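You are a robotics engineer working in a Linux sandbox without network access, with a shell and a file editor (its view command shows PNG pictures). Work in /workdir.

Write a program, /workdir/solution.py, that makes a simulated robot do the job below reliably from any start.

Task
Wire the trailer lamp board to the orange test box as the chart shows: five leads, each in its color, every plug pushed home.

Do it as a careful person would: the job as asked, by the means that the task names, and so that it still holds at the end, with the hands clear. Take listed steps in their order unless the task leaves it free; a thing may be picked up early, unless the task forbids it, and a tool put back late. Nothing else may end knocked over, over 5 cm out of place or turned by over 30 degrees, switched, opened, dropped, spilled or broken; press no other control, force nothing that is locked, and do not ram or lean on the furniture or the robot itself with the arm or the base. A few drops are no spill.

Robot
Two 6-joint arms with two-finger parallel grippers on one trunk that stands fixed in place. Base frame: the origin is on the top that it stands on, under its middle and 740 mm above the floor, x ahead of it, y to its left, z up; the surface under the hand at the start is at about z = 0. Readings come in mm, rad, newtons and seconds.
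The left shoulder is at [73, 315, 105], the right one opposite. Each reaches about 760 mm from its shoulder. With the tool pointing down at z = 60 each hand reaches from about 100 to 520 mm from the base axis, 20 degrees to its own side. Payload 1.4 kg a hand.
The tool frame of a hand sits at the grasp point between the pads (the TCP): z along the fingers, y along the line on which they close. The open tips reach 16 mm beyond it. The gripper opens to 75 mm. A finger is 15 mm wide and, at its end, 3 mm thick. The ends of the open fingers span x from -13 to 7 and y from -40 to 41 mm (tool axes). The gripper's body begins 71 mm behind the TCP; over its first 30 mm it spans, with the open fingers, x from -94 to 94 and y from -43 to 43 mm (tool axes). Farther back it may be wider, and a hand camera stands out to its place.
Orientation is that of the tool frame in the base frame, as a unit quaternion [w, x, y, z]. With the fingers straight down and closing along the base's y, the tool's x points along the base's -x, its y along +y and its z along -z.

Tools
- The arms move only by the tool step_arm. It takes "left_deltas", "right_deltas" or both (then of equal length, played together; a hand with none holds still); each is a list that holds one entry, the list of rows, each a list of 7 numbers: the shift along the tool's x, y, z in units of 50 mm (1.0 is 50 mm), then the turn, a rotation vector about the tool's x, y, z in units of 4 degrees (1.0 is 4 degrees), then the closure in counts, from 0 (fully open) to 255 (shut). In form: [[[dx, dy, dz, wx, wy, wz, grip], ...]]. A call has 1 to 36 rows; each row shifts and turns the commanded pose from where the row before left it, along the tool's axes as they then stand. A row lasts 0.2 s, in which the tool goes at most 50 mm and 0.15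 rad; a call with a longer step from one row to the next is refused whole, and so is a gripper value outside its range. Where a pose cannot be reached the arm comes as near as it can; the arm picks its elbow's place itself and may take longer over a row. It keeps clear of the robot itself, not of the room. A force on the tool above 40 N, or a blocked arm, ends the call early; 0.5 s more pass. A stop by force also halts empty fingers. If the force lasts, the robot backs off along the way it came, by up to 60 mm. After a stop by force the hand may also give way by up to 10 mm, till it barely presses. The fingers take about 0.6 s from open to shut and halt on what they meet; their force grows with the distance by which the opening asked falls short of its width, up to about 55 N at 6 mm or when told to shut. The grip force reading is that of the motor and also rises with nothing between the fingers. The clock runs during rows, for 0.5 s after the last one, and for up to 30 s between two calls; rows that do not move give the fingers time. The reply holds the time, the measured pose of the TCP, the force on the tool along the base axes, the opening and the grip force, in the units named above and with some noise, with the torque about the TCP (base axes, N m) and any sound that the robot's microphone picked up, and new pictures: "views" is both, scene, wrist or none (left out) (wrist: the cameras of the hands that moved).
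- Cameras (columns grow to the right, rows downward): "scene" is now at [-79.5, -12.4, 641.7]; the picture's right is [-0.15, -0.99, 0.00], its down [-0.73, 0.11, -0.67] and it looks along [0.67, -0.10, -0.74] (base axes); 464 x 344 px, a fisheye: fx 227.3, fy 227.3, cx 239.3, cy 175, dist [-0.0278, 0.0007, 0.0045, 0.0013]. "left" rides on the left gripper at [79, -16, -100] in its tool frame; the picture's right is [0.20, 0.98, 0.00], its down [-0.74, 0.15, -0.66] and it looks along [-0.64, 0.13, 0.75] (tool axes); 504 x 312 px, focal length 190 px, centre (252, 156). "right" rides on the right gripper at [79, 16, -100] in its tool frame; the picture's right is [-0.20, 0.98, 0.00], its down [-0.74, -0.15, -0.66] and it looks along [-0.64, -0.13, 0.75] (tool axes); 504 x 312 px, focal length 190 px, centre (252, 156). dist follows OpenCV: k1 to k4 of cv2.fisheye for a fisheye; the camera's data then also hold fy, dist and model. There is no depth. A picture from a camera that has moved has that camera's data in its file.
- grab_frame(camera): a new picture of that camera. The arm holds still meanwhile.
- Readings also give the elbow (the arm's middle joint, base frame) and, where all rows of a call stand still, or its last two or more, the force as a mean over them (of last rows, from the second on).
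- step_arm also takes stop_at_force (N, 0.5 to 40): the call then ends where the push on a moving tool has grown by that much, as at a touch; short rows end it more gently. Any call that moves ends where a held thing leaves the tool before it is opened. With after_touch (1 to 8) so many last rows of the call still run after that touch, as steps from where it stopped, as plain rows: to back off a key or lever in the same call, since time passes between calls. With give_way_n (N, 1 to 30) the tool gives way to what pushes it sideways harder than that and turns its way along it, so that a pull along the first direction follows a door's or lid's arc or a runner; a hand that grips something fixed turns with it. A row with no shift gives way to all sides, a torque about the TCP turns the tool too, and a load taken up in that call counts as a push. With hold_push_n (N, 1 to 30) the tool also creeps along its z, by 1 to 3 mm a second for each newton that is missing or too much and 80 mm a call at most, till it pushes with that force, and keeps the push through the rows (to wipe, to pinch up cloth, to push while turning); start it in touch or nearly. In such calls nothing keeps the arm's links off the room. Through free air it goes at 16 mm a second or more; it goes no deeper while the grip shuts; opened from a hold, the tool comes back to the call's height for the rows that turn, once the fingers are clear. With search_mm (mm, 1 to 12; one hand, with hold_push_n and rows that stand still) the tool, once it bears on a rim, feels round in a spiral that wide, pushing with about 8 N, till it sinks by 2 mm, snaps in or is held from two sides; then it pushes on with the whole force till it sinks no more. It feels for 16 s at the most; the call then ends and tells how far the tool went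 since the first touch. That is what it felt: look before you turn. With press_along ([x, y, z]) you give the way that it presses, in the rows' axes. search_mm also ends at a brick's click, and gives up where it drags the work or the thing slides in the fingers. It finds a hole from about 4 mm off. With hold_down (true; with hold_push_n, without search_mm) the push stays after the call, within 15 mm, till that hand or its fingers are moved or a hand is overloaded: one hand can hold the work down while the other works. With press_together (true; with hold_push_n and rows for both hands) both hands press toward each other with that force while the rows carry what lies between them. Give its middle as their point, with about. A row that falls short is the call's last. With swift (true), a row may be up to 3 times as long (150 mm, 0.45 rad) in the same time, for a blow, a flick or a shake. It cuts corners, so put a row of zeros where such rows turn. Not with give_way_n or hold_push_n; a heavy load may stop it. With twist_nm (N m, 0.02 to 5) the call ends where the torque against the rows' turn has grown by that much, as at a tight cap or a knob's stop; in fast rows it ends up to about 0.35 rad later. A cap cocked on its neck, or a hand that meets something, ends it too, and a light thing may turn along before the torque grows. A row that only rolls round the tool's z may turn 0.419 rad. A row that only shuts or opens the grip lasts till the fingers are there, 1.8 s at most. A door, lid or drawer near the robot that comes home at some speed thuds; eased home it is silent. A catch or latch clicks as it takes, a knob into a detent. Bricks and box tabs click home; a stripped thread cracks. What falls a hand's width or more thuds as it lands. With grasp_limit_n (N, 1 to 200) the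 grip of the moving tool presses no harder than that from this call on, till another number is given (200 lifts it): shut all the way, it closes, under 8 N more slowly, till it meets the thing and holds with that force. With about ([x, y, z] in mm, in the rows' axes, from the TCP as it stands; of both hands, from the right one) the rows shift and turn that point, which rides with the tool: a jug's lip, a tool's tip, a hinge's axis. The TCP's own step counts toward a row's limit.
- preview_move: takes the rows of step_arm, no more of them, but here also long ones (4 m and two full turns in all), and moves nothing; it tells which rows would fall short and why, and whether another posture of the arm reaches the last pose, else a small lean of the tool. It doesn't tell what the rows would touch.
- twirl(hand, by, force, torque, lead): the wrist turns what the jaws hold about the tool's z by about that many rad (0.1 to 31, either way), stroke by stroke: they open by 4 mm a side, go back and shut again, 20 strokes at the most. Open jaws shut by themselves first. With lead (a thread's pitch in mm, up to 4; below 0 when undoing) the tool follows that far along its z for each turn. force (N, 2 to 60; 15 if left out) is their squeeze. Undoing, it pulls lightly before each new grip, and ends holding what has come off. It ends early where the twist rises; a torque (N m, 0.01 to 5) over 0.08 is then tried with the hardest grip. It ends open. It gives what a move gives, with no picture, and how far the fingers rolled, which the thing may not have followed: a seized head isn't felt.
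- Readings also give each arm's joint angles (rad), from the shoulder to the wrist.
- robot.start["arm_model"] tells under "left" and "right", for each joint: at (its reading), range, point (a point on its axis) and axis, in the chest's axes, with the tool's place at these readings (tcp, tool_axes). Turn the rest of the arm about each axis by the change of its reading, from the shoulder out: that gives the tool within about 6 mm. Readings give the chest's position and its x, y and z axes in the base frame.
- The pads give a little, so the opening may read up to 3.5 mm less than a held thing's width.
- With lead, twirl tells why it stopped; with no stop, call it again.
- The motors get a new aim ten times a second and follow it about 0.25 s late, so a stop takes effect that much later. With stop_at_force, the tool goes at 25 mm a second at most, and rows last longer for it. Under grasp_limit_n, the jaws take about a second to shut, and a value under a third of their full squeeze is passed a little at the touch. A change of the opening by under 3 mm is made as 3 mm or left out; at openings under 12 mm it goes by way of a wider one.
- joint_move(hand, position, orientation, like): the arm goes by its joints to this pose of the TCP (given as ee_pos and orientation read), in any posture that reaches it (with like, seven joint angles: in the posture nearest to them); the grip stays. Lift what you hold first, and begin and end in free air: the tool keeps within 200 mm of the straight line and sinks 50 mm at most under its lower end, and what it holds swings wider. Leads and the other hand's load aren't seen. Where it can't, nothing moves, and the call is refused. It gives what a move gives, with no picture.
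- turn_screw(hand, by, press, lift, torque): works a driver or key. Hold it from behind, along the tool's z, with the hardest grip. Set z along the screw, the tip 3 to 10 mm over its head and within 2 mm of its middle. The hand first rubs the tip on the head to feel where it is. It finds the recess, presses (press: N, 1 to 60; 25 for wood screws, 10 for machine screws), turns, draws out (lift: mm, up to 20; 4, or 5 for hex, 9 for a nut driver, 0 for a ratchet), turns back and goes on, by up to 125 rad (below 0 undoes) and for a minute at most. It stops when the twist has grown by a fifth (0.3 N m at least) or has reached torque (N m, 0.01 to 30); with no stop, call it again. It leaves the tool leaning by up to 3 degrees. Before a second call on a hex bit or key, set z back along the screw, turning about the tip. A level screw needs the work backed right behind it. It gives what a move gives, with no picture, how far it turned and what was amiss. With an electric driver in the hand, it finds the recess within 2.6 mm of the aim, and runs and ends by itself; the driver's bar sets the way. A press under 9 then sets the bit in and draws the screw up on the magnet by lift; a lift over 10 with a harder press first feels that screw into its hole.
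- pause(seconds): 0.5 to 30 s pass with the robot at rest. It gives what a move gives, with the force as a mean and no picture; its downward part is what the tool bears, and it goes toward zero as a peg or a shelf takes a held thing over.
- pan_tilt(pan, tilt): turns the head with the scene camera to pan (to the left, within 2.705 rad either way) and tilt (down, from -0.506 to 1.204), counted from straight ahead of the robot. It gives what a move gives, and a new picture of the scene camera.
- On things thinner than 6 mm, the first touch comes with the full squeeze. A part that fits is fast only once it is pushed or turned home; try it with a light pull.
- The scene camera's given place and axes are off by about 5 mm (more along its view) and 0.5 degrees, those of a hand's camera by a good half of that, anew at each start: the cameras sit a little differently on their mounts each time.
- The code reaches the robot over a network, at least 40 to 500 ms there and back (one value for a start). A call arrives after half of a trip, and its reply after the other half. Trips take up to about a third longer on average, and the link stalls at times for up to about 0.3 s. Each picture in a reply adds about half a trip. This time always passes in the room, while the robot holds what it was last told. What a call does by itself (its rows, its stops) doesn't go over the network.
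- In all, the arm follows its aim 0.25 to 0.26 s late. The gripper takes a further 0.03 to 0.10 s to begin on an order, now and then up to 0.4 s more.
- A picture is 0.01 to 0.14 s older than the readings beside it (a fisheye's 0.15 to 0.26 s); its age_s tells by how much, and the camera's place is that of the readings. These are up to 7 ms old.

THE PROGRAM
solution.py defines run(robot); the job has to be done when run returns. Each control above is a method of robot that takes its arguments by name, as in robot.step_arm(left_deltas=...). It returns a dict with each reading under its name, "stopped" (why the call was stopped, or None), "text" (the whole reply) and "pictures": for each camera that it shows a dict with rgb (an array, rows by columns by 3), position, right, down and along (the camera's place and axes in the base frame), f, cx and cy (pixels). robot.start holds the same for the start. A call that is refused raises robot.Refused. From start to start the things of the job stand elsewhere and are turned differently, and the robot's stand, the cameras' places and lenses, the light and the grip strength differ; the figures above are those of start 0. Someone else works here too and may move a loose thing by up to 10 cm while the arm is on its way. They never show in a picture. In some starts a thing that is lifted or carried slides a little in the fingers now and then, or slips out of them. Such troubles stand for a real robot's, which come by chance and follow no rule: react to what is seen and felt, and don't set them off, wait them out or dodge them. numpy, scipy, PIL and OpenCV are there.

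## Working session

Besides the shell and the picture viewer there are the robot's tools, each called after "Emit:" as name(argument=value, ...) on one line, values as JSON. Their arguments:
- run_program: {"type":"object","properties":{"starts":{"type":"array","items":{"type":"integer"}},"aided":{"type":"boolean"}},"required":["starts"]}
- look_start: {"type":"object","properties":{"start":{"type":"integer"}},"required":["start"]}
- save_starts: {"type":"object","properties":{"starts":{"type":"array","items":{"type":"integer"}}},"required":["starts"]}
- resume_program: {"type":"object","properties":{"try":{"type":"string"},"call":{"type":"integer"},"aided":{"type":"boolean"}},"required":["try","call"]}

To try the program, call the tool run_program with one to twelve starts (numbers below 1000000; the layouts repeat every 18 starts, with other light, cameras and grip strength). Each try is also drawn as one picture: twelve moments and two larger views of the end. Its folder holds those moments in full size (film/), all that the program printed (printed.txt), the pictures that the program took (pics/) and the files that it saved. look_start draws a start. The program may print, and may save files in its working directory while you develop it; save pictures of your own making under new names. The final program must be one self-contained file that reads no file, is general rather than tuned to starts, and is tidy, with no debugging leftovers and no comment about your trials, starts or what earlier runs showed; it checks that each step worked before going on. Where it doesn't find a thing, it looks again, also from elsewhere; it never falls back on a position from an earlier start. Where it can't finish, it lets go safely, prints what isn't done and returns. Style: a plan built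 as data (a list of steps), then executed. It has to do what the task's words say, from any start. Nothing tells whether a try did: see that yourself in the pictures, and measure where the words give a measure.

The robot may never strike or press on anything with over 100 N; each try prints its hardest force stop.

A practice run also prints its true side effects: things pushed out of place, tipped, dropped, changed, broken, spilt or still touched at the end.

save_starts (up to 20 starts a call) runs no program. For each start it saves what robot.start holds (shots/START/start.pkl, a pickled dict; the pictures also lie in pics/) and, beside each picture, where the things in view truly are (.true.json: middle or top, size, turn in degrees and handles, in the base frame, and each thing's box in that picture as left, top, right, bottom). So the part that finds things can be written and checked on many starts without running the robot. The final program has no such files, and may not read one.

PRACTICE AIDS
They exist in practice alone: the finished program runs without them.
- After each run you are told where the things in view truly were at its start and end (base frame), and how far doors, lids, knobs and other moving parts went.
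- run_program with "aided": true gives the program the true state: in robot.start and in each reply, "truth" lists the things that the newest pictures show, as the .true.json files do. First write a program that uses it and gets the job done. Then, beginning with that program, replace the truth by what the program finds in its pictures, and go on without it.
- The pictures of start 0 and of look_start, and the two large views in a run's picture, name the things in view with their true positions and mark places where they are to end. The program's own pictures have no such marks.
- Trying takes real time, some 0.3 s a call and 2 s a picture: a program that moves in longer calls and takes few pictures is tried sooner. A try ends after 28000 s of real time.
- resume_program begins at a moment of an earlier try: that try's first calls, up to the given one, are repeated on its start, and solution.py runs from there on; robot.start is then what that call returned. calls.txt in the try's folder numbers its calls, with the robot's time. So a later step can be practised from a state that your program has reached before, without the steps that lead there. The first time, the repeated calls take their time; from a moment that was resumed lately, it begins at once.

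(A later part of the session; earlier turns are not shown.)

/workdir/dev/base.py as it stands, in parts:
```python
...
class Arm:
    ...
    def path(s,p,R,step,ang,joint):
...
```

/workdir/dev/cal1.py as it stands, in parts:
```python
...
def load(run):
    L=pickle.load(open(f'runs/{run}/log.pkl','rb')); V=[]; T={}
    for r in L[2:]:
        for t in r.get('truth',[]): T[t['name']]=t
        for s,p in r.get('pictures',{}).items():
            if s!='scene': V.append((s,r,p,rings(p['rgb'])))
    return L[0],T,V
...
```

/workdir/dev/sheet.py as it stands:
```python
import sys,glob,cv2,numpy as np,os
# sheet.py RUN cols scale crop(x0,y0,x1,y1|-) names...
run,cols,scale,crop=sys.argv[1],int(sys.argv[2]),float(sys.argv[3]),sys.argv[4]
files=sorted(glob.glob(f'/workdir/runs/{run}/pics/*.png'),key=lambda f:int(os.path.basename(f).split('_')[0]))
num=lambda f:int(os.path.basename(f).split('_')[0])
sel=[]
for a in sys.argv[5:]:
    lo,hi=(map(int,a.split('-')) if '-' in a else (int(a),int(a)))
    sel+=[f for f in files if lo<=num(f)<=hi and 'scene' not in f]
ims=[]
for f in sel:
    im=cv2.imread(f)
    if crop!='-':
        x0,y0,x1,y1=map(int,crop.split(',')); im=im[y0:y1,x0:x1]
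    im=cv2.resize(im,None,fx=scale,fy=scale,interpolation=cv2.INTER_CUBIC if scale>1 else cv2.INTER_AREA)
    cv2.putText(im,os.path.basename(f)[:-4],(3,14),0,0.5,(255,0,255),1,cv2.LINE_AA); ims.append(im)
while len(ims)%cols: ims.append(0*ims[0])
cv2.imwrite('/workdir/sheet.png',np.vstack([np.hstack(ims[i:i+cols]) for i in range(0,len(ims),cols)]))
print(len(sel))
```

```bash
cd /workdir; cat src/d_hand.py
```

```text
# ---------------------------------------------------------------- hands

HAND_BALLS = np.array([[1, 0, 8, 10], [-6, 0, -10, 20], [-16, 0, -36, 29], [-8, 24, -76, 24], [-8, -24, -76, 24],
                       [-78, 24, -76, 24], [-78, -24, -76, 24], [-44, 0, -70, 42], [-80, 0, -104, 20],
                       [-44, 0, -125, 33], [-44, 0, -166, 36], [25, 0, -123, 12], [55, 0, -119, 16], [90, 0, -110, 30]])
BACKLASH = rad([0.12, 0.05, 0.02, 0.03, 0.07, 0.05])
STIFFNESS = np.array([45, 45, 50, 17, 12, 8]) * 1000
JOINT_SETS = np.array(list(product((0, 1), repeat=6)))


class Hand:
    """One arm with its gripper and camera. Poses are true ones: corrected for the joints' offsets and the foot's place."""

    def __init__(self, robot, side):
        self.robot, self.side, self.chain = robot, side, Chain(robot.start, side)
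        self.offsets, self.foot, self.grip = np.zeros(6), np.eye(4), 0
        self.heading, self.bias = np.zeros(6), np.zeros((2, 6))
        self.hold = self.kind = self.table = self.lit = None
        self.seated = 0
        self.q = self.aim = np.array(robot.start[f"{side}_joint angles"])[Chain.JOINTS]
        self.note(robot.start)
        data = robot.start["pictures"][side]
        self.mount = inv(self.pose) @ frame(data["position"], data["right"], data["down"], data["along"])
        self.relax()

    def note(self, reply):
        self.reply = reply
        self.reading = np.array(reply[f"{self.side}_joint angles"])[Chain.JOINTS]
        self.q = np.clip(self.q, self.reading - BACKLASH, self.reading + BACKLASH)
        self.opening = reply[f"{self.side}_opening"]
        return reply

    def forward(self, q):
        return self.foot @ self.chain.forward(q + self.offsets)

    @property
    def pose(self):
        return self.forward(self.q)

    def joints(self, T):
        return self.chain.inverse(inv(self.foot) @ T, self.offsets)

    def balls(self, q):
        """Centres and radii of balls that cover the hand and then the arm."""
        links, points = [self.foot @ link for link in self.chain.shifts(q + self.offsets)], self.chain.points
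        share = np.linspace(0, 1, 5)[:, None]
        parts = [apply(links[5] @ self.chain.rest, HAND_BALLS[:, :3]), apply(links[3], points[4:5]),
                 apply(links[2], points[3] + share * (points[2] - points[3])),
                 apply(links[1], points[2] + share[1:] * (points[1] - points[2]))]
        return np.concatenate(parts, -2), np.r_[HAND_BALLS[:, 3], 38, [42] * 9]

    def friction(self, q):
        """How far each joint trails its aim, going up and going down."""
        reach = size((apply(self.chain.forward(q), self.chain.wrist) - self.chain.base)[:2])
        return self.bias + [[1], [-1]] * (BACKLASH + rad([0.33, max(0.3, reach / 320 - 0.2), 0.82, 0.9, 0.65, 0.52]))

    def send(self, rows, **options):
        """Plays rows of shift (mm) and turn (rad), counting plugs that are heard to snap in or pop out; gives the reason if they were cut short."""
        rows = [[*(row[:3] / 50), *(row[3:] / rad(4)), self.grip] for row in np.asarray(rows, float)]
        for first in range(0, len(rows), 36):
            part = np.array(rows[first:first + 36]).tolist()
            reply = self.note(self.robot.step_arm(**{f"{self.side}_deltas": [part]}, **options))
            heard = reply["text"].partition("heard:")[2]
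            self.seated += heard.count("snap") - heard.count("pop")
            if reply["stopped"] or "out of reach" in reply["text"]:
                self.relax()
                return reply["stopped"] or "out of reach"
        return None

    def relax(self):
        """Sets the arm's aim to where it is."""
        self.aim, self.heading = self.reading, np.zeros(6)
        T = self.chain.forward(self.aim)
        with suppress(self.robot.Refused):
            self.note(self.robot.joint_move(hand=self.side, position=T[:3, 3].tolist(), like=self.reply[f"{self.side}_joint angles"],
                                            orientation=np.roll(Rotation.from_matrix(T[:3, :3]).as_quat(), 1).tolist()))

    def follow(self, path, pace=25, free=True, load=0):
        """Goes through joint angles, leading each joint by its friction; in free air it learns that friction."""
        aims, last = [self.aim], self.q
        for q in path:
            moving = np.abs(q - last) > rad(0.03)
            self.heading = np.where(moving, np.sign(q - last), self.heading)
            up, down = self.friction(q)
            aim = q + load + (up + down) / 2 + np.where(moving, 0.5, 0.3) * self.heading * (up - down)
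            aim = np.clip(aim, *(self.chain.limits + [0.01, -0.01]).T)
            ends = self.chain.forward(np.linspace(aims[-1], aim, 9))
            change = inv(ends[:-1]) @ ends[1:]
            count = 8 * max(size(change[:, :3, 3]).max(), 300 * size(turn_of(change)).max()) / pace
            aims += list(np.linspace(aims[-1], aim, int(count) + 2)[1:])
            last = q
        poses = self.chain.forward(np.array(aims + aims[-1:] * (3 if len(aims) > 5 else 1)))
        change = inv(poses[:-1]) @ poses[1:]
        self.aim = aims[-1]
        if len(path) > 1:
            self.q = path[-2]
        stopped = self.send(np.c_[change[:, :3, 3], turn_of(change)])
        if stopped:
            raise Trouble(f"the {self.side} arm was stopped: {stopped}")
        LOG[-1].update(aim=self.aim, goal=last, side=self.side, q=self.q, pace=pace, free=free)  #dev
        if free and pace > 12:
            self.bias = 0.5 * self.bias
        elif free:
            used = moving & (self.heading == [[1], [-1]])
            self.bias = np.clip(self.bias + 0.7 * used * (last - self.q), -rad(1), rad(1))

    def press(self, T, force, point=(0, 0, 15), pace=4):
        """Goes to a pose in which a point of the hand bears down with about this force, leading the soft joints to suit."""
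        levers = (apply(self.forward(self.q + 1e-3 * np.eye(6)), point) - apply(self.pose, point))[:, 2] / 1e-3
        self.line(T, pace, free=False, load=-force * levers / STIFFNESS)

    def line(self, T, pace=12, free=True, load=0):
        """Goes straight to a pose."""
        start = self.pose
        shift, turn = T[:3, 3] - start[:3, 3], turn_of(inv(start) @ T)
        share = np.linspace(0, 1, int(max(size(shift) / 12, size(turn) / 0.1)) + 2)[1:, None]
        path, room = self.joints(pose(share * shift) @ start @ pose(turn=share * turn))
        if room.min() < 0:
            raise Trouble(f"the {self.side} hand can't reach its goal")
        self.follow(path, pace, free, load)

    def settle(self, T, point=(0, 0, 12), within=1.2):
        """Brings a point of the hand to its place at the pose T, by those joints that do it most exactly."""
        def miss(q):
            now = self.forward(q)
            return np.concatenate([apply(T, point) - apply(now, point), 25 * turn_of(T @ inv(now))], -1)

        for _ in range(6):
            error = miss(self.q)
            TRACE.append(size(error))  #dev
            if size(error) < within:
                break
            levers = (error - miss(self.q + 1e-3 * np.eye(6))).T / 1e-3
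            used = levers * JOINT_SETS[:, None, :]
            across = np.swapaxes(used, 1, 2)
            steps = np.linalg.solve(across @ used + 200 * np.eye(6), across @ error[:, None])[..., 0]
            left = size(steps @ levers.T - error) ** 2 + (used ** 2).sum((1, 2)) * rad(0.12) ** 2
            if left.argmin() == 0:
                break
            self.follow([self.q + steps[left.argmin()]], pace=12)
        say('   settle', np.array(TRACE), ''); TRACE.clear()  #dev
        if size(miss(self.q)) > 9:
            raise Trouble(f"something holds the {self.side} hand back")

    def open_to(self, width, **options):
        self.grip = round(255 * (1 - width / 75))
        self.send(np.zeros((2, 6)), **options)

    def close_on_sleeve(self, widest):
        """Shuts lightly, so that a cord beside the sleeve can slip away, and then fully; opens again if it holds something wider."""
        self.open_to(0, grasp_limit_n=5)
        say('   light', self.opening)  #dev
        self.open_to(0 if self.opening < widest + 1.5 else 26, grasp_limit_n=200)
        say('   closed', self.opening)  #dev
        return 9.5 < self.opening < widest

    def look(self):
        self.send(np.zeros((1, 6)), views="wrist")
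        pictures = self.reply.get("pictures") or self.robot.grab_frame(camera=self.side)["pictures"]
        return Picture(pictures[self.side], self.pose @ self.mount, self.q)

    def sight(self, colour):
        return PlugSight(self.look(), colour, self.table)
```

```bash
cd /workdir; python dev/sheet.py 053_start148 4 0.75 - 745-787 829-842 918-953
```

```text
23
```

View /workdir/sheet.png

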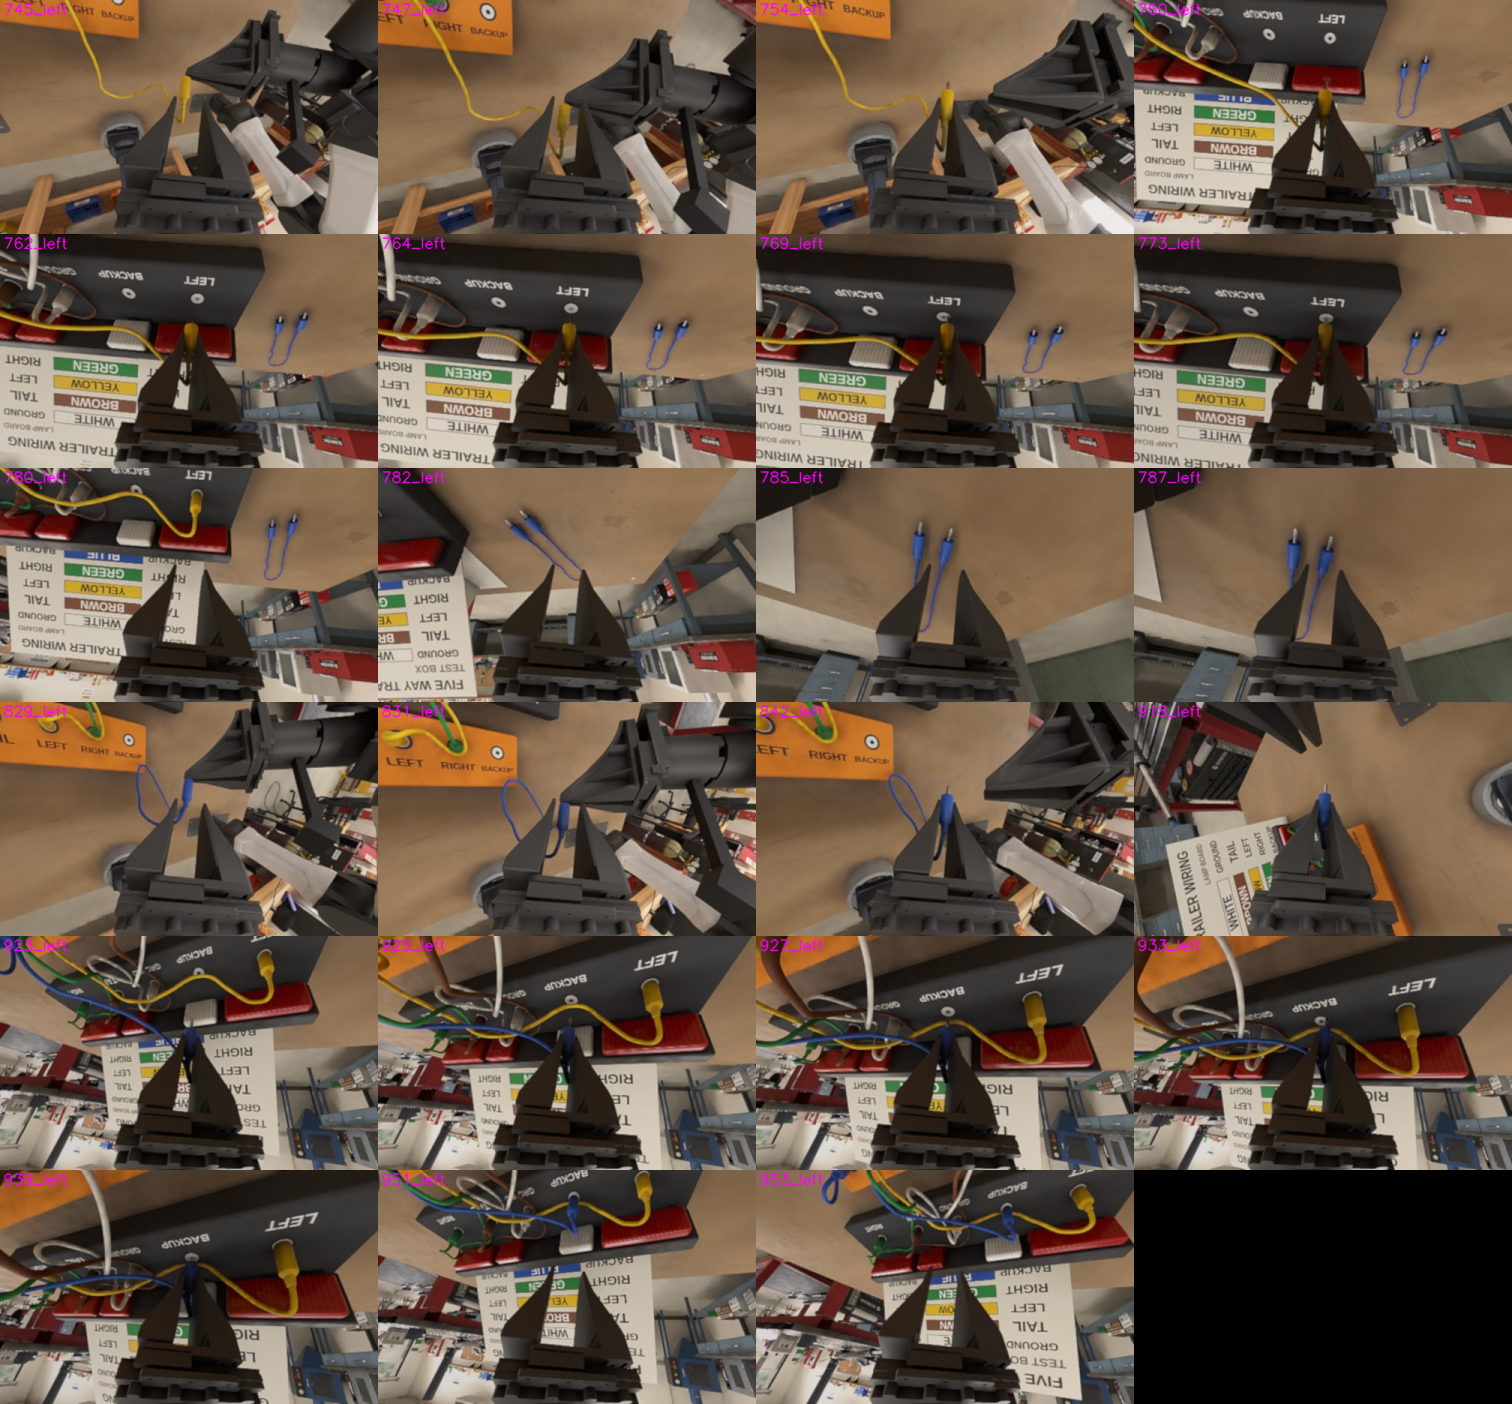

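```bash
cd /workdir; python dev/sheet.py 053_start148 3 3 170,10,340,160 925-953
```

```text
6
```

View /workdir/sheet.png

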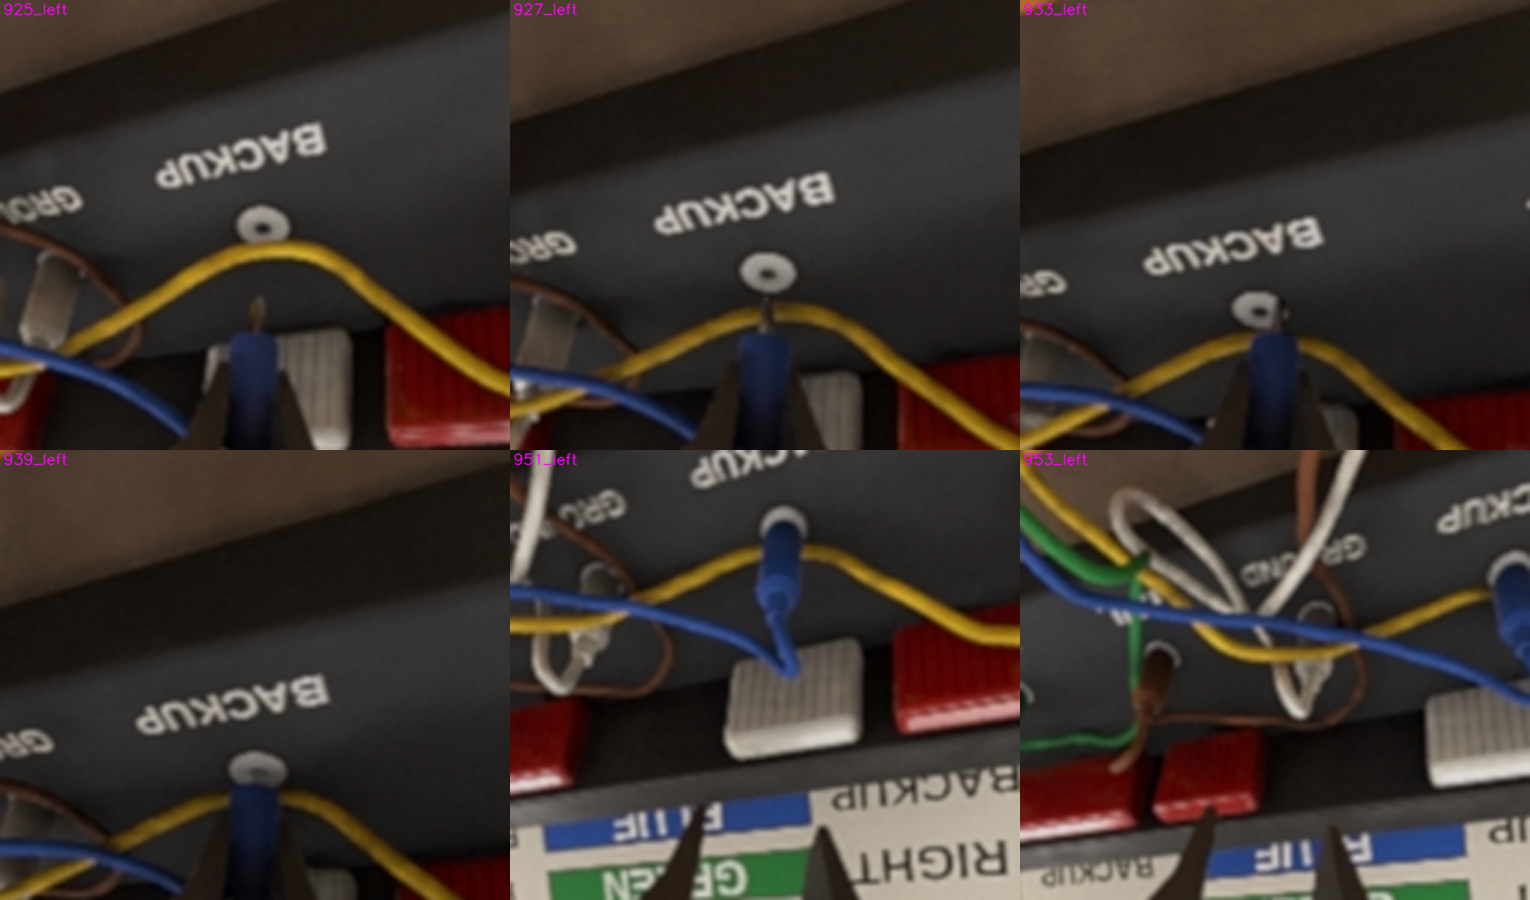

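```bash
cd /workdir; grep -n "def roundness_faults" -A32 src/*.py | cut -d- -f3- | cut -c1-200; grep -n "def fit_ring" -A32 src/*.py | cut -d- -f3- | cut -c1-200; grep -n "COMPASS" src/*.py; grep -n "def inspect" -A45 src/e_bench.py
```

```text
src/b_pic.py:69:def roundness_faults(picture, centre):
    """How clearly something spoils the roundness of a ring along straight lines over it: by the side of the centre, and the distance."""
    grid = np.arange(3, 15)[:, None, None] * COMPASS
    colours = sample(picture.rgb, picture.project(centre + grid))
    odd = np.clip(size(colours - np.median(colours, 1, keepdims=True)) / 30 - 0.5, 0, 1)
    lines = np.abs((grid @ COMPASS.T)[..., None] - np.arange(7)) < 1.6
    return np.tensordot(odd, lines, 2) / lines.sum((0, 1))


FINGER_OUTLINE = np.array([[7.3, 6.0, -5.7], [6.1, 2.7, 14.8], [6.1, 0.3, 15.1], [-5.7, 0.0, 15.3], [-18.7, 0.0, -0.7]])


def place_by_fingers(pictures, mount, opening):
    """The camera's pose on the hand, from the dark outline that the open fingers have in all pictures."""
    grey = np.percentile([p.rgb.max(2) for p in pictures], 75, axis=0).astype(np.float32)
    steps = np.linspace(0, 4, 41)
    outline = np.stack([np.interp(steps, range(5), column) for column in FINGER_OUTLINE.T], -1) + [0, opening / 2, 0]

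    def contrast(shifts):
        total = -size(shifts) ** 2 / 50
        for side in (1, -1):
            pixels = pictures[0].project(outline * [1, side, 1], pose(shifts) @ mount)
            outward = side * unit(np.gradient(pixels, axis=1))[..., ::-1] * [-1, 1]
            total = total + np.mean([sample(grey, pixels + reach * outward) - sample(grey, pixels - reach * outward)
                                     for reach in (0.6, 1.5)], (0, 2))
        return total

    shift, score = maximise(contrast, np.zeros(3), [4, 4, 4], rounds=12, count=500)
    if score < 40:
        raise Trouble("the fingers don't stand out in the pictures")
    return pose(shift) @ mount
src/b_pic.py:57:def fit_ring(picture, centre):
    """A ring's centre near a guess and at its height, by the outer edge alone, and the share of that edge that shows."""
    grey = picture.rgb.min(2).astype(np.float32)

    def edge(shifts):
        inner, outer = [sample(grey, picture.project(centre + shifts[:, None] * [1, 1, 0] + radius * COMPASS)) for radius in (6.6, 8.5)]
        return inner - outer

    shift, _ = maximise(lambda shifts: np.sqrt(np.maximum(edge(shifts), 0)).mean(1), np.zeros(3), [3, 3, 1], rounds=9)
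    return centre + shift * [1, 1, 0], np.mean(edge(shift[None]) > 30)


def roundness_faults(picture, centre):
    """How clearly something spoils the roundness of a ring along straight lines over it: by the side of the centre, and the distance."""
    grid = np.arange(3, 15)[:, None, None] * COMPASS
    colours = sample(picture.rgb, picture.project(centre + grid))
    odd = np.clip(size(colours - np.median(colours, 1, keepdims=True)) / 30 - 0.5, 0, 1)
    lines = np.abs((grid @ COMPASS.T)[..., None] - np.arange(7)) < 1.6
    return np.tensordot(odd, lines, 2) / lines.sum((0, 1))


FINGER_OUTLINE = np.array([[7.3, 6.0, -5.7], [6.1, 2.7, 14.8], [6.1, 0.3, 15.1], [-5.7, 0.0, 15.3], [-18.7, 0.0, -0.7]])


def place_by_fingers(pictures, mount, opening):
    """The camera's pose on the hand, from the dark outline that the open fingers have in all pictures."""
    grey = np.percentile([p.rgb.max(2) for p in pictures], 75, axis=0).astype(np.float32)
    steps = np.linspace(0, 4, 41)
    outline = np.stack([np.interp(steps, range(5), column) for column in FINGER_OUTLINE.T], -1) + [0, opening / 2, 0]

    def contrast(shifts):
        total = -size(shifts) ** 2 / 50
        for side in (1, -1):
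src/b_pic.py:4:COMPASS = about(2, rad(np.arange(0, 360, 10)))[:, :3, 0]
src/b_pic.py:62:        inner, outer = [sample(grey, picture.project(centre + shifts[:, None] * [1, 1, 0] + radius * COMPASS)) for radius in (6.6, 8.5)]
src/b_pic.py:71:    grid = np.arange(3, 15)[:, None, None] * COMPASS
src/b_pic.py:74:    lines = np.abs((grid @ COMPASS.T)[..., None] - np.arange(7)) < 1.6
src/g_work.py:439:        return COMPASS[faults.argmax()] if faults.max() > 0.7 else None
209:    def inspect(self, picture):
210-        """Follows a panel that has been moved and forgets plugs that have come out; tells whether all is as it was."""
211-        changes = [panel.name for panel in self.panels if panel.moved(picture)]
212-        for seat in [(panel, index) for panel in self.panels for index in panel.seen(picture, 8)]:
213-            if self.popped and seat in self.plugged:
214-                changes.append(self.plugged.pop(seat))
215-        if changes: say('CHANGES', changes, [p.place * [1, 1, 57.3] for p in self.panels])  #dev
216-        return not changes
217-
218-    def park(self, hand, backing=0):
219-        """Takes a hand out of the way; gently, if a cord that the other hand holds could be caught on it."""
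220-        side = np.sign(hand.chain.base[1])
221-        rest = hand.joints(leaning(hand.chain.base + [170, side * 150, 190], side * rad(42), rad(25)))[0]
222-        if size(rest - hand.q) > 0.1:
223-            for _ in range(backing):
224-                self.back_off(hand)
225-            self.travel(hand, rest, pace=GENTLY if self.other(hand).kind else 35)
226-
227-
228-def leaning(position, heading, lean, roll=0.0):
229-    """Fingers down, but leaning toward a heading; with no roll the camera is on the low side."""
230-    return pose(position) @ about(2, heading) @ about(1, np.pi - lean) @ about(2, roll)
231-
232-
233-def in_clear_view(hand, T, points):
234-    """Whether the camera of a hand at the pose T has these points in its picture and beyond its own fingers."""
235-    x, y, z = np.moveaxis(apply(inv(T @ hand.mount), points), -1, 0)
236-    return (np.abs(x) < 1.15 * z) & (y > -0.68 * z) & (y < 0.45 * np.abs(x) - 0.32 * z) & (y < 0.5 * z)
237-
238-
239-# ---------------------------------------------------------------- finding the panels and the arms' errors
240-
241-def head_view(bench, pan):
242-    """The head camera's picture, and a function that gives the pixels of points."""
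243-    bench.robot.pan_tilt(pan=pan, tilt=1.0)
244-    bench.robot.pause(seconds=0.5)
245-    data = bench.robot.grab_frame(camera="scene")["pictures"]["scene"]
246-    camera = frame(data["position"], data["right"], data["down"], data["along"])
247-    lens = np.array([[data["f"], 0, data["cx"]], [0, data.get("fy", data["f"]), data["cy"]], [0, 0, 1]])
248-
249-    def project(points):
250-        local = apply(inv(camera), points.reshape(-1, 3))
251-        pixels = cv2.fisheye.distortPoints((local[:, :2] / np.maximum(local[:, 2:], 1))[None], lens, np.array(data["dist"]))
252-        return pixels.reshape(points.shape[:-1] + (2,))
253-
254-    return data["rgb"], project
```

```bash
cd /workdir; cat > dev/boxview.py <<'E'
import sys,glob,json,os,cv2,numpy as np
# for each start: the last hand pictures that show a box socket, rectified crop around it
spec={148:(282,90),150:(282,140),151:(232,40),152:(282,140),156:(282,140),159:(282,140)}
rows=[]
for s,(x,y) in spec.items():
    files=sorted(glob.glob(f'runs/053_start{s}/pics/*_left.png')+glob.glob(f'runs/053_start{s}/pics/*_right.png'),key=lambda f:-int(os.path.basename(f).split('_')[0]))
    P=np.array([x,y+(100 if s!=159 else -100),55.0]); tiles=[]
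    for f in files:
        c=json.load(open(f[:-3]+'json')); d=P-c['position']
        X,Y,Z=d@c['right'],d@c['down'],d@c['along']
        if Z<40 or np.linalg.norm(d)>260: continue
        u,v=c['cx']+c['f']*X/Z,c['cy']+c['f']*Y/Z
        if not(25<u<480 and 8<v<170) or (v>110 and abs(u-252)<70): continue
        im=cv2.imread(f); k=300/(90*c['f']/Z)
        t=cv2.warpAffine(im,np.array([[k,0,150-k*u],[0,k,130-k*v]]),(300,260),flags=cv2.INTER_CUBIC)
        cv2.putText(t,f"{s} {os.path.basename(f)[:-4]}/{os.path.basename(files[0]).split('_')[0]}",(3,14),0,0.5,(255,0,255),1,cv2.LINE_AA); tiles.append(t)
        if len(tiles)==5: break
    while len(tiles)<5: tiles.append(np.zeros((260,300,3),np.uint8))
    rows.append(np.hstack(tiles))
cv2.imwrite('sheet.png',np.vstack(rows))
E
python dev/boxview.py
python - <<'E'
import cv2,glob,numpy as np
ts=[]
for s in range(148,160):
    f=sorted(glob.glob(f'/workdir/runs/053_start{s}/film/*.png'))[-1]
    im=cv2.imread(f); h,w=im.shape[:2]
    t=cv2.resize(im[int(.2*h):int(.7*h),int(.25*w):int(.75*w)],(480,360),interpolation=cv2.INTER_CUBIC)
    cv2.putText(t,str(s),(3,16),0,0.6,(255,0,255),2); ts.append(t)
print(im.shape)
cv2.imwrite('/workdir/ends.png',np.vstack([np.hstack(ts[i:i+4]) for i in range(0,12,4)]))
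E
```

```text
(400, 640, 3)
```

View /workdir/sheet.png

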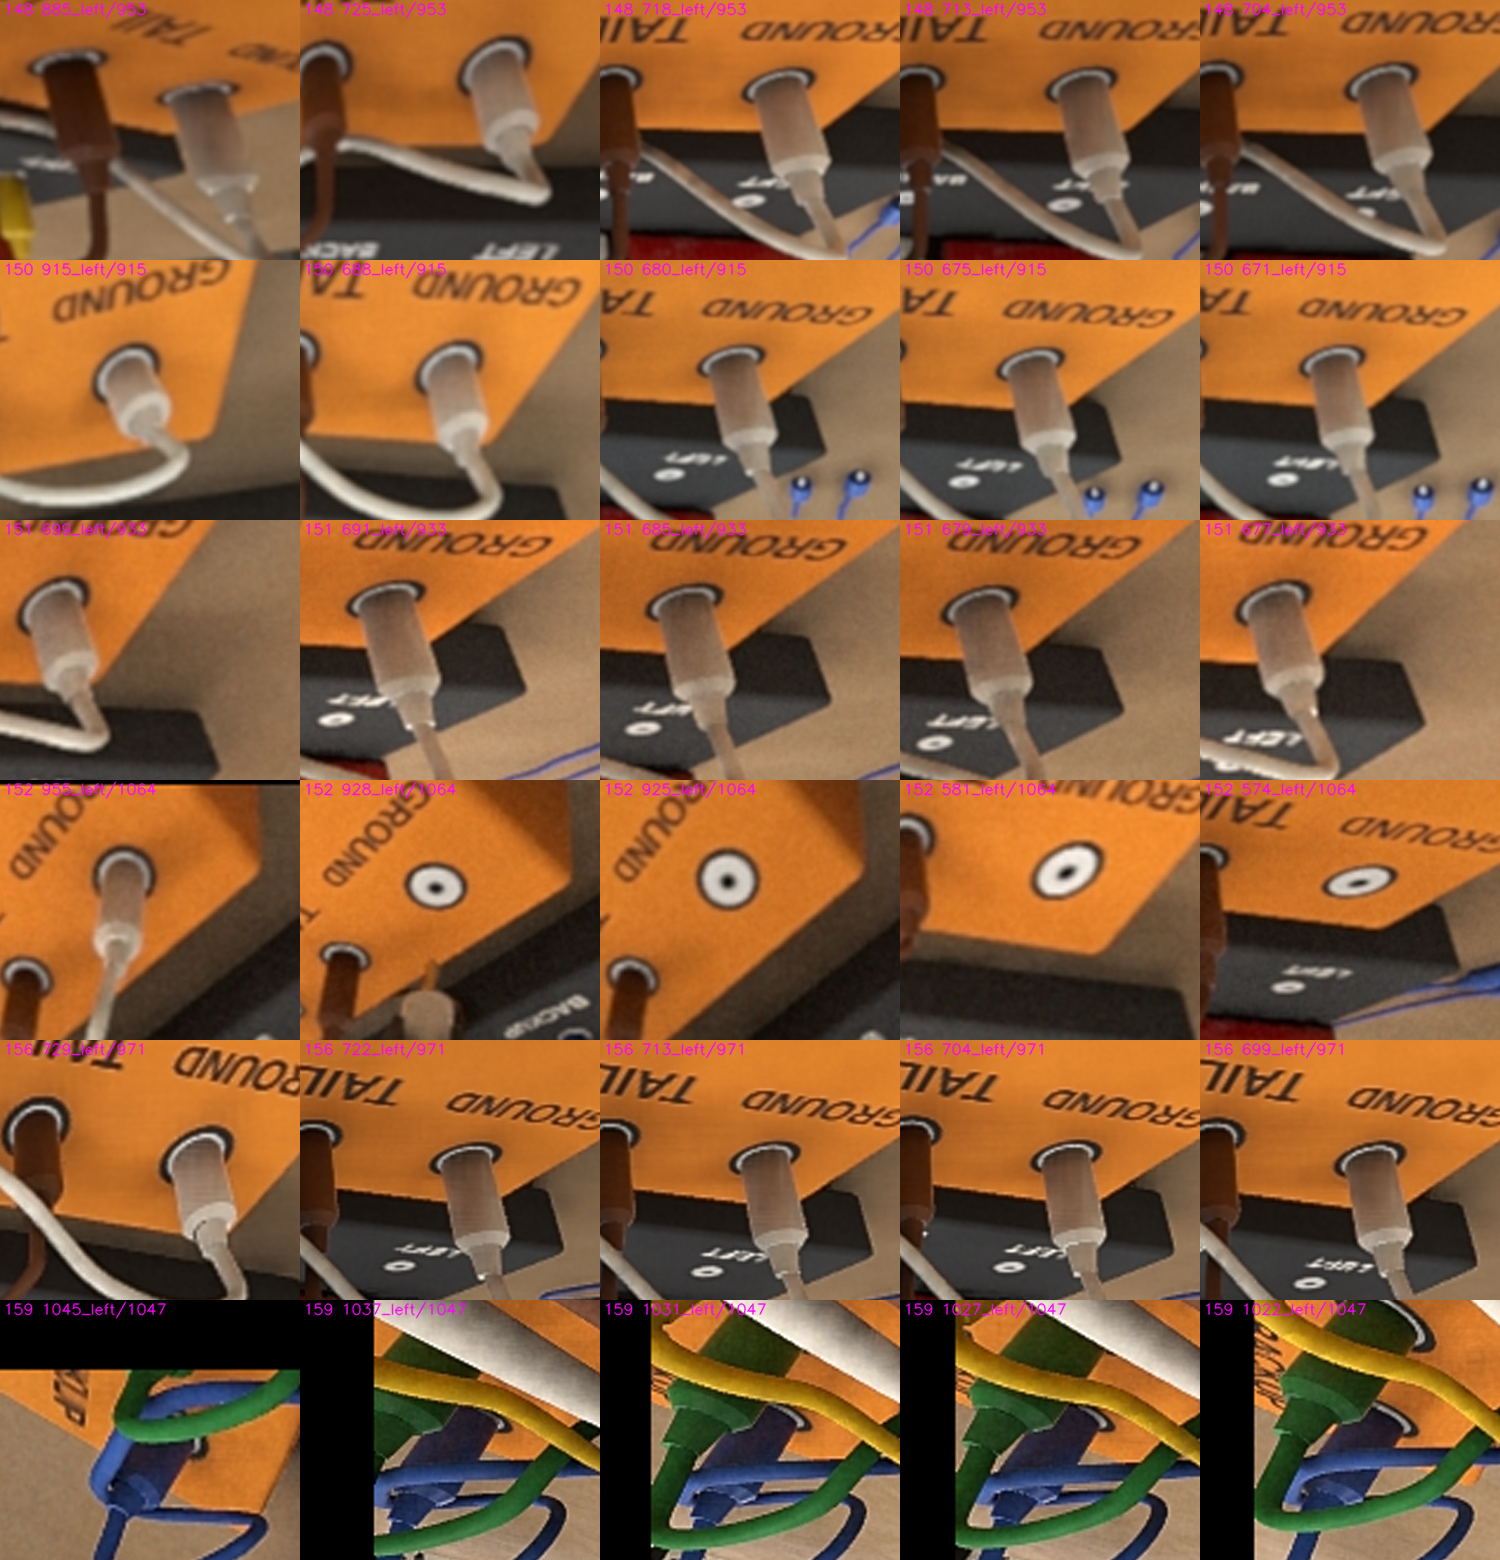

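View /workdir/ends.png

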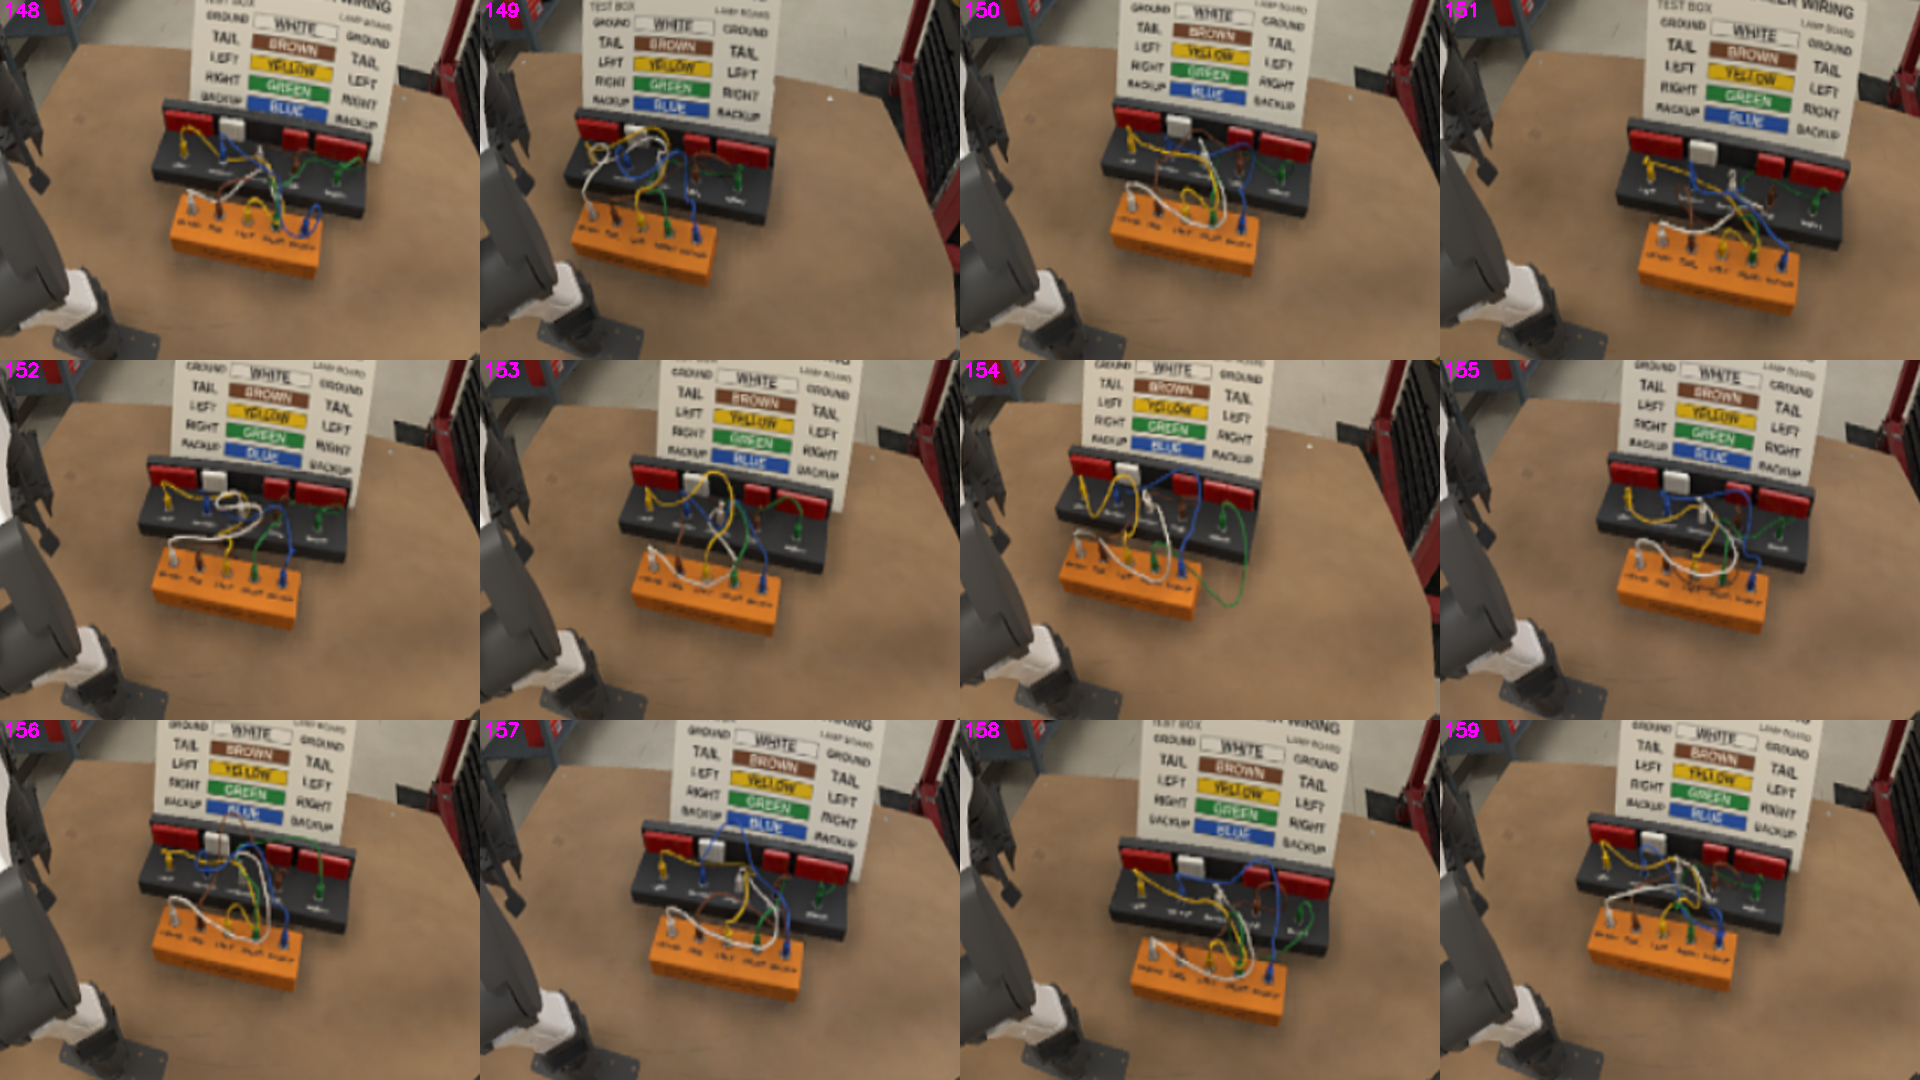

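```bash
cd /workdir; sed -e 's/^spec=.*/spec={159:(282,140)}/' -e 's/y+(100 if s!=159 else -100)/y+100/' dev/boxview.py > dev/boxview2.py; python dev/boxview2.py
python - <<'E'
import json,cv2,numpy as np
# yellow cord near the BACKUP socket, relative to the ring, as a function of assumed height
R='/workdir/runs/053_start148/pics/'
rings={923:None,925:(170+263/3,10+226/3),927:(170+258/3,10+272/3),933:(170+238/3,10+309/3),939:(170+258/3,10+320/3),951:(170+273/3,10+77/3)}
for n,uv in rings.items():
    if uv is None: continue
    c=json.load(open(f'{R}{n}_left.json')); im=cv2.imread(f'{R}{n}_left.png').astype(int)
    ray=lambda u,v:(np.outer((u-c['cx'])/c['f'],c['right'])+np.outer((v-c['cy'])/c['f'],c['down'])+c['along'])
    p=np.array(c['position']); r=ray(np.array([uv[0]]),np.array([uv[1]]))[0]; S=p+r*(39-p[2])/r[2]
    m=(im[...,2]>120)&(im[...,1]>90)&(im[...,0]<0.45*im[...,2]); v,u=np.nonzero(m)
    k=(np.abs(u-uv[0])<16)&(np.abs(v-uv[1])<30); d=ray(u[k],v[k])
    out=[]
    for h in (2,6,10,14,18,22):
        P=p+d*((39+h-p[2])/d[:,2])[:,None]-S
        out.append(f"h{h}:{np.median(P[:,0]):5.1f}")
    print(n,np.round(p-S),' '.join(out))
E
```

```text
925 [-99.  43. 126.] h2:  7.1 h6:  3.7 h10:  0.3 h14: -3.1 h18: -6.5 h22:-10.0
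927 [-98.  42. 107.] h2: 15.2 h6: 10.9 h10:  6.5 h14:  2.2 h18: -2.1 h22: -6.4
933 [-98.  46.  97.] h2: 12.1 h6:  7.5 h10:  2.8 h14: -1.8 h18: -6.4 h22:-11.1
939 [-96.  38.  91.] h2:  nan h6:  nan h10:  nan h14:  nan h18:  nan h22:  nan
951 [-93.  45. 186.] h2:  5.4 h6:  3.3 h10:  1.2 h14: -1.0 h18: -3.1 h22: -5.2
numpy/_core/fromnumeric.py:3860: RuntimeWarning: Mean of empty slice.
  return _methods._mean(a, axis=axis, dtype=dtype,
numpy/_core/_methods.py:144: RuntimeWarning: invalid value encountered in scalar divide
  ret = ret.dtype.type(ret / rcount)
```

View /workdir/sheet.png

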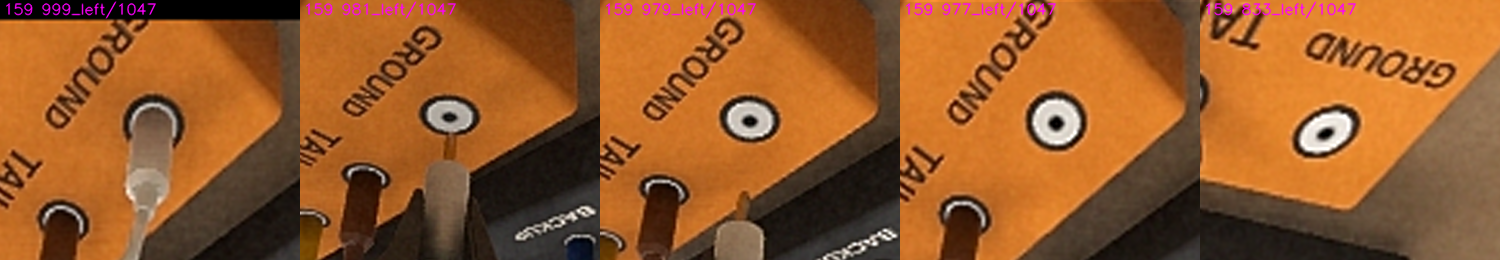

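```bash
cd /workdir; cmp solution.py runs/053_start159/solution.py && cmp solution.py old/final_053.py && echo identical; grep -cE "#dev|truth|pickle|open\(" solution.py; sed -n 1,14p solution.py
```

```text
identical
0
"""Wires the trailer lamp board to the orange test box with five coloured leads.

Both arms first calibrate themselves on the rings round the sockets. For each lead the right hand takes a plug by its pin
and offers it to the left hand, which takes it from the back, finds the socket by sight and touch and pushes till it snaps.
"""
from contextlib import suppress
from itertools import permutations, product

import cv2
import numpy as np
from scipy.optimize import least_squares
from scipy.spatial import ConvexHull
from scipy.spatial.transform import Rotation
```

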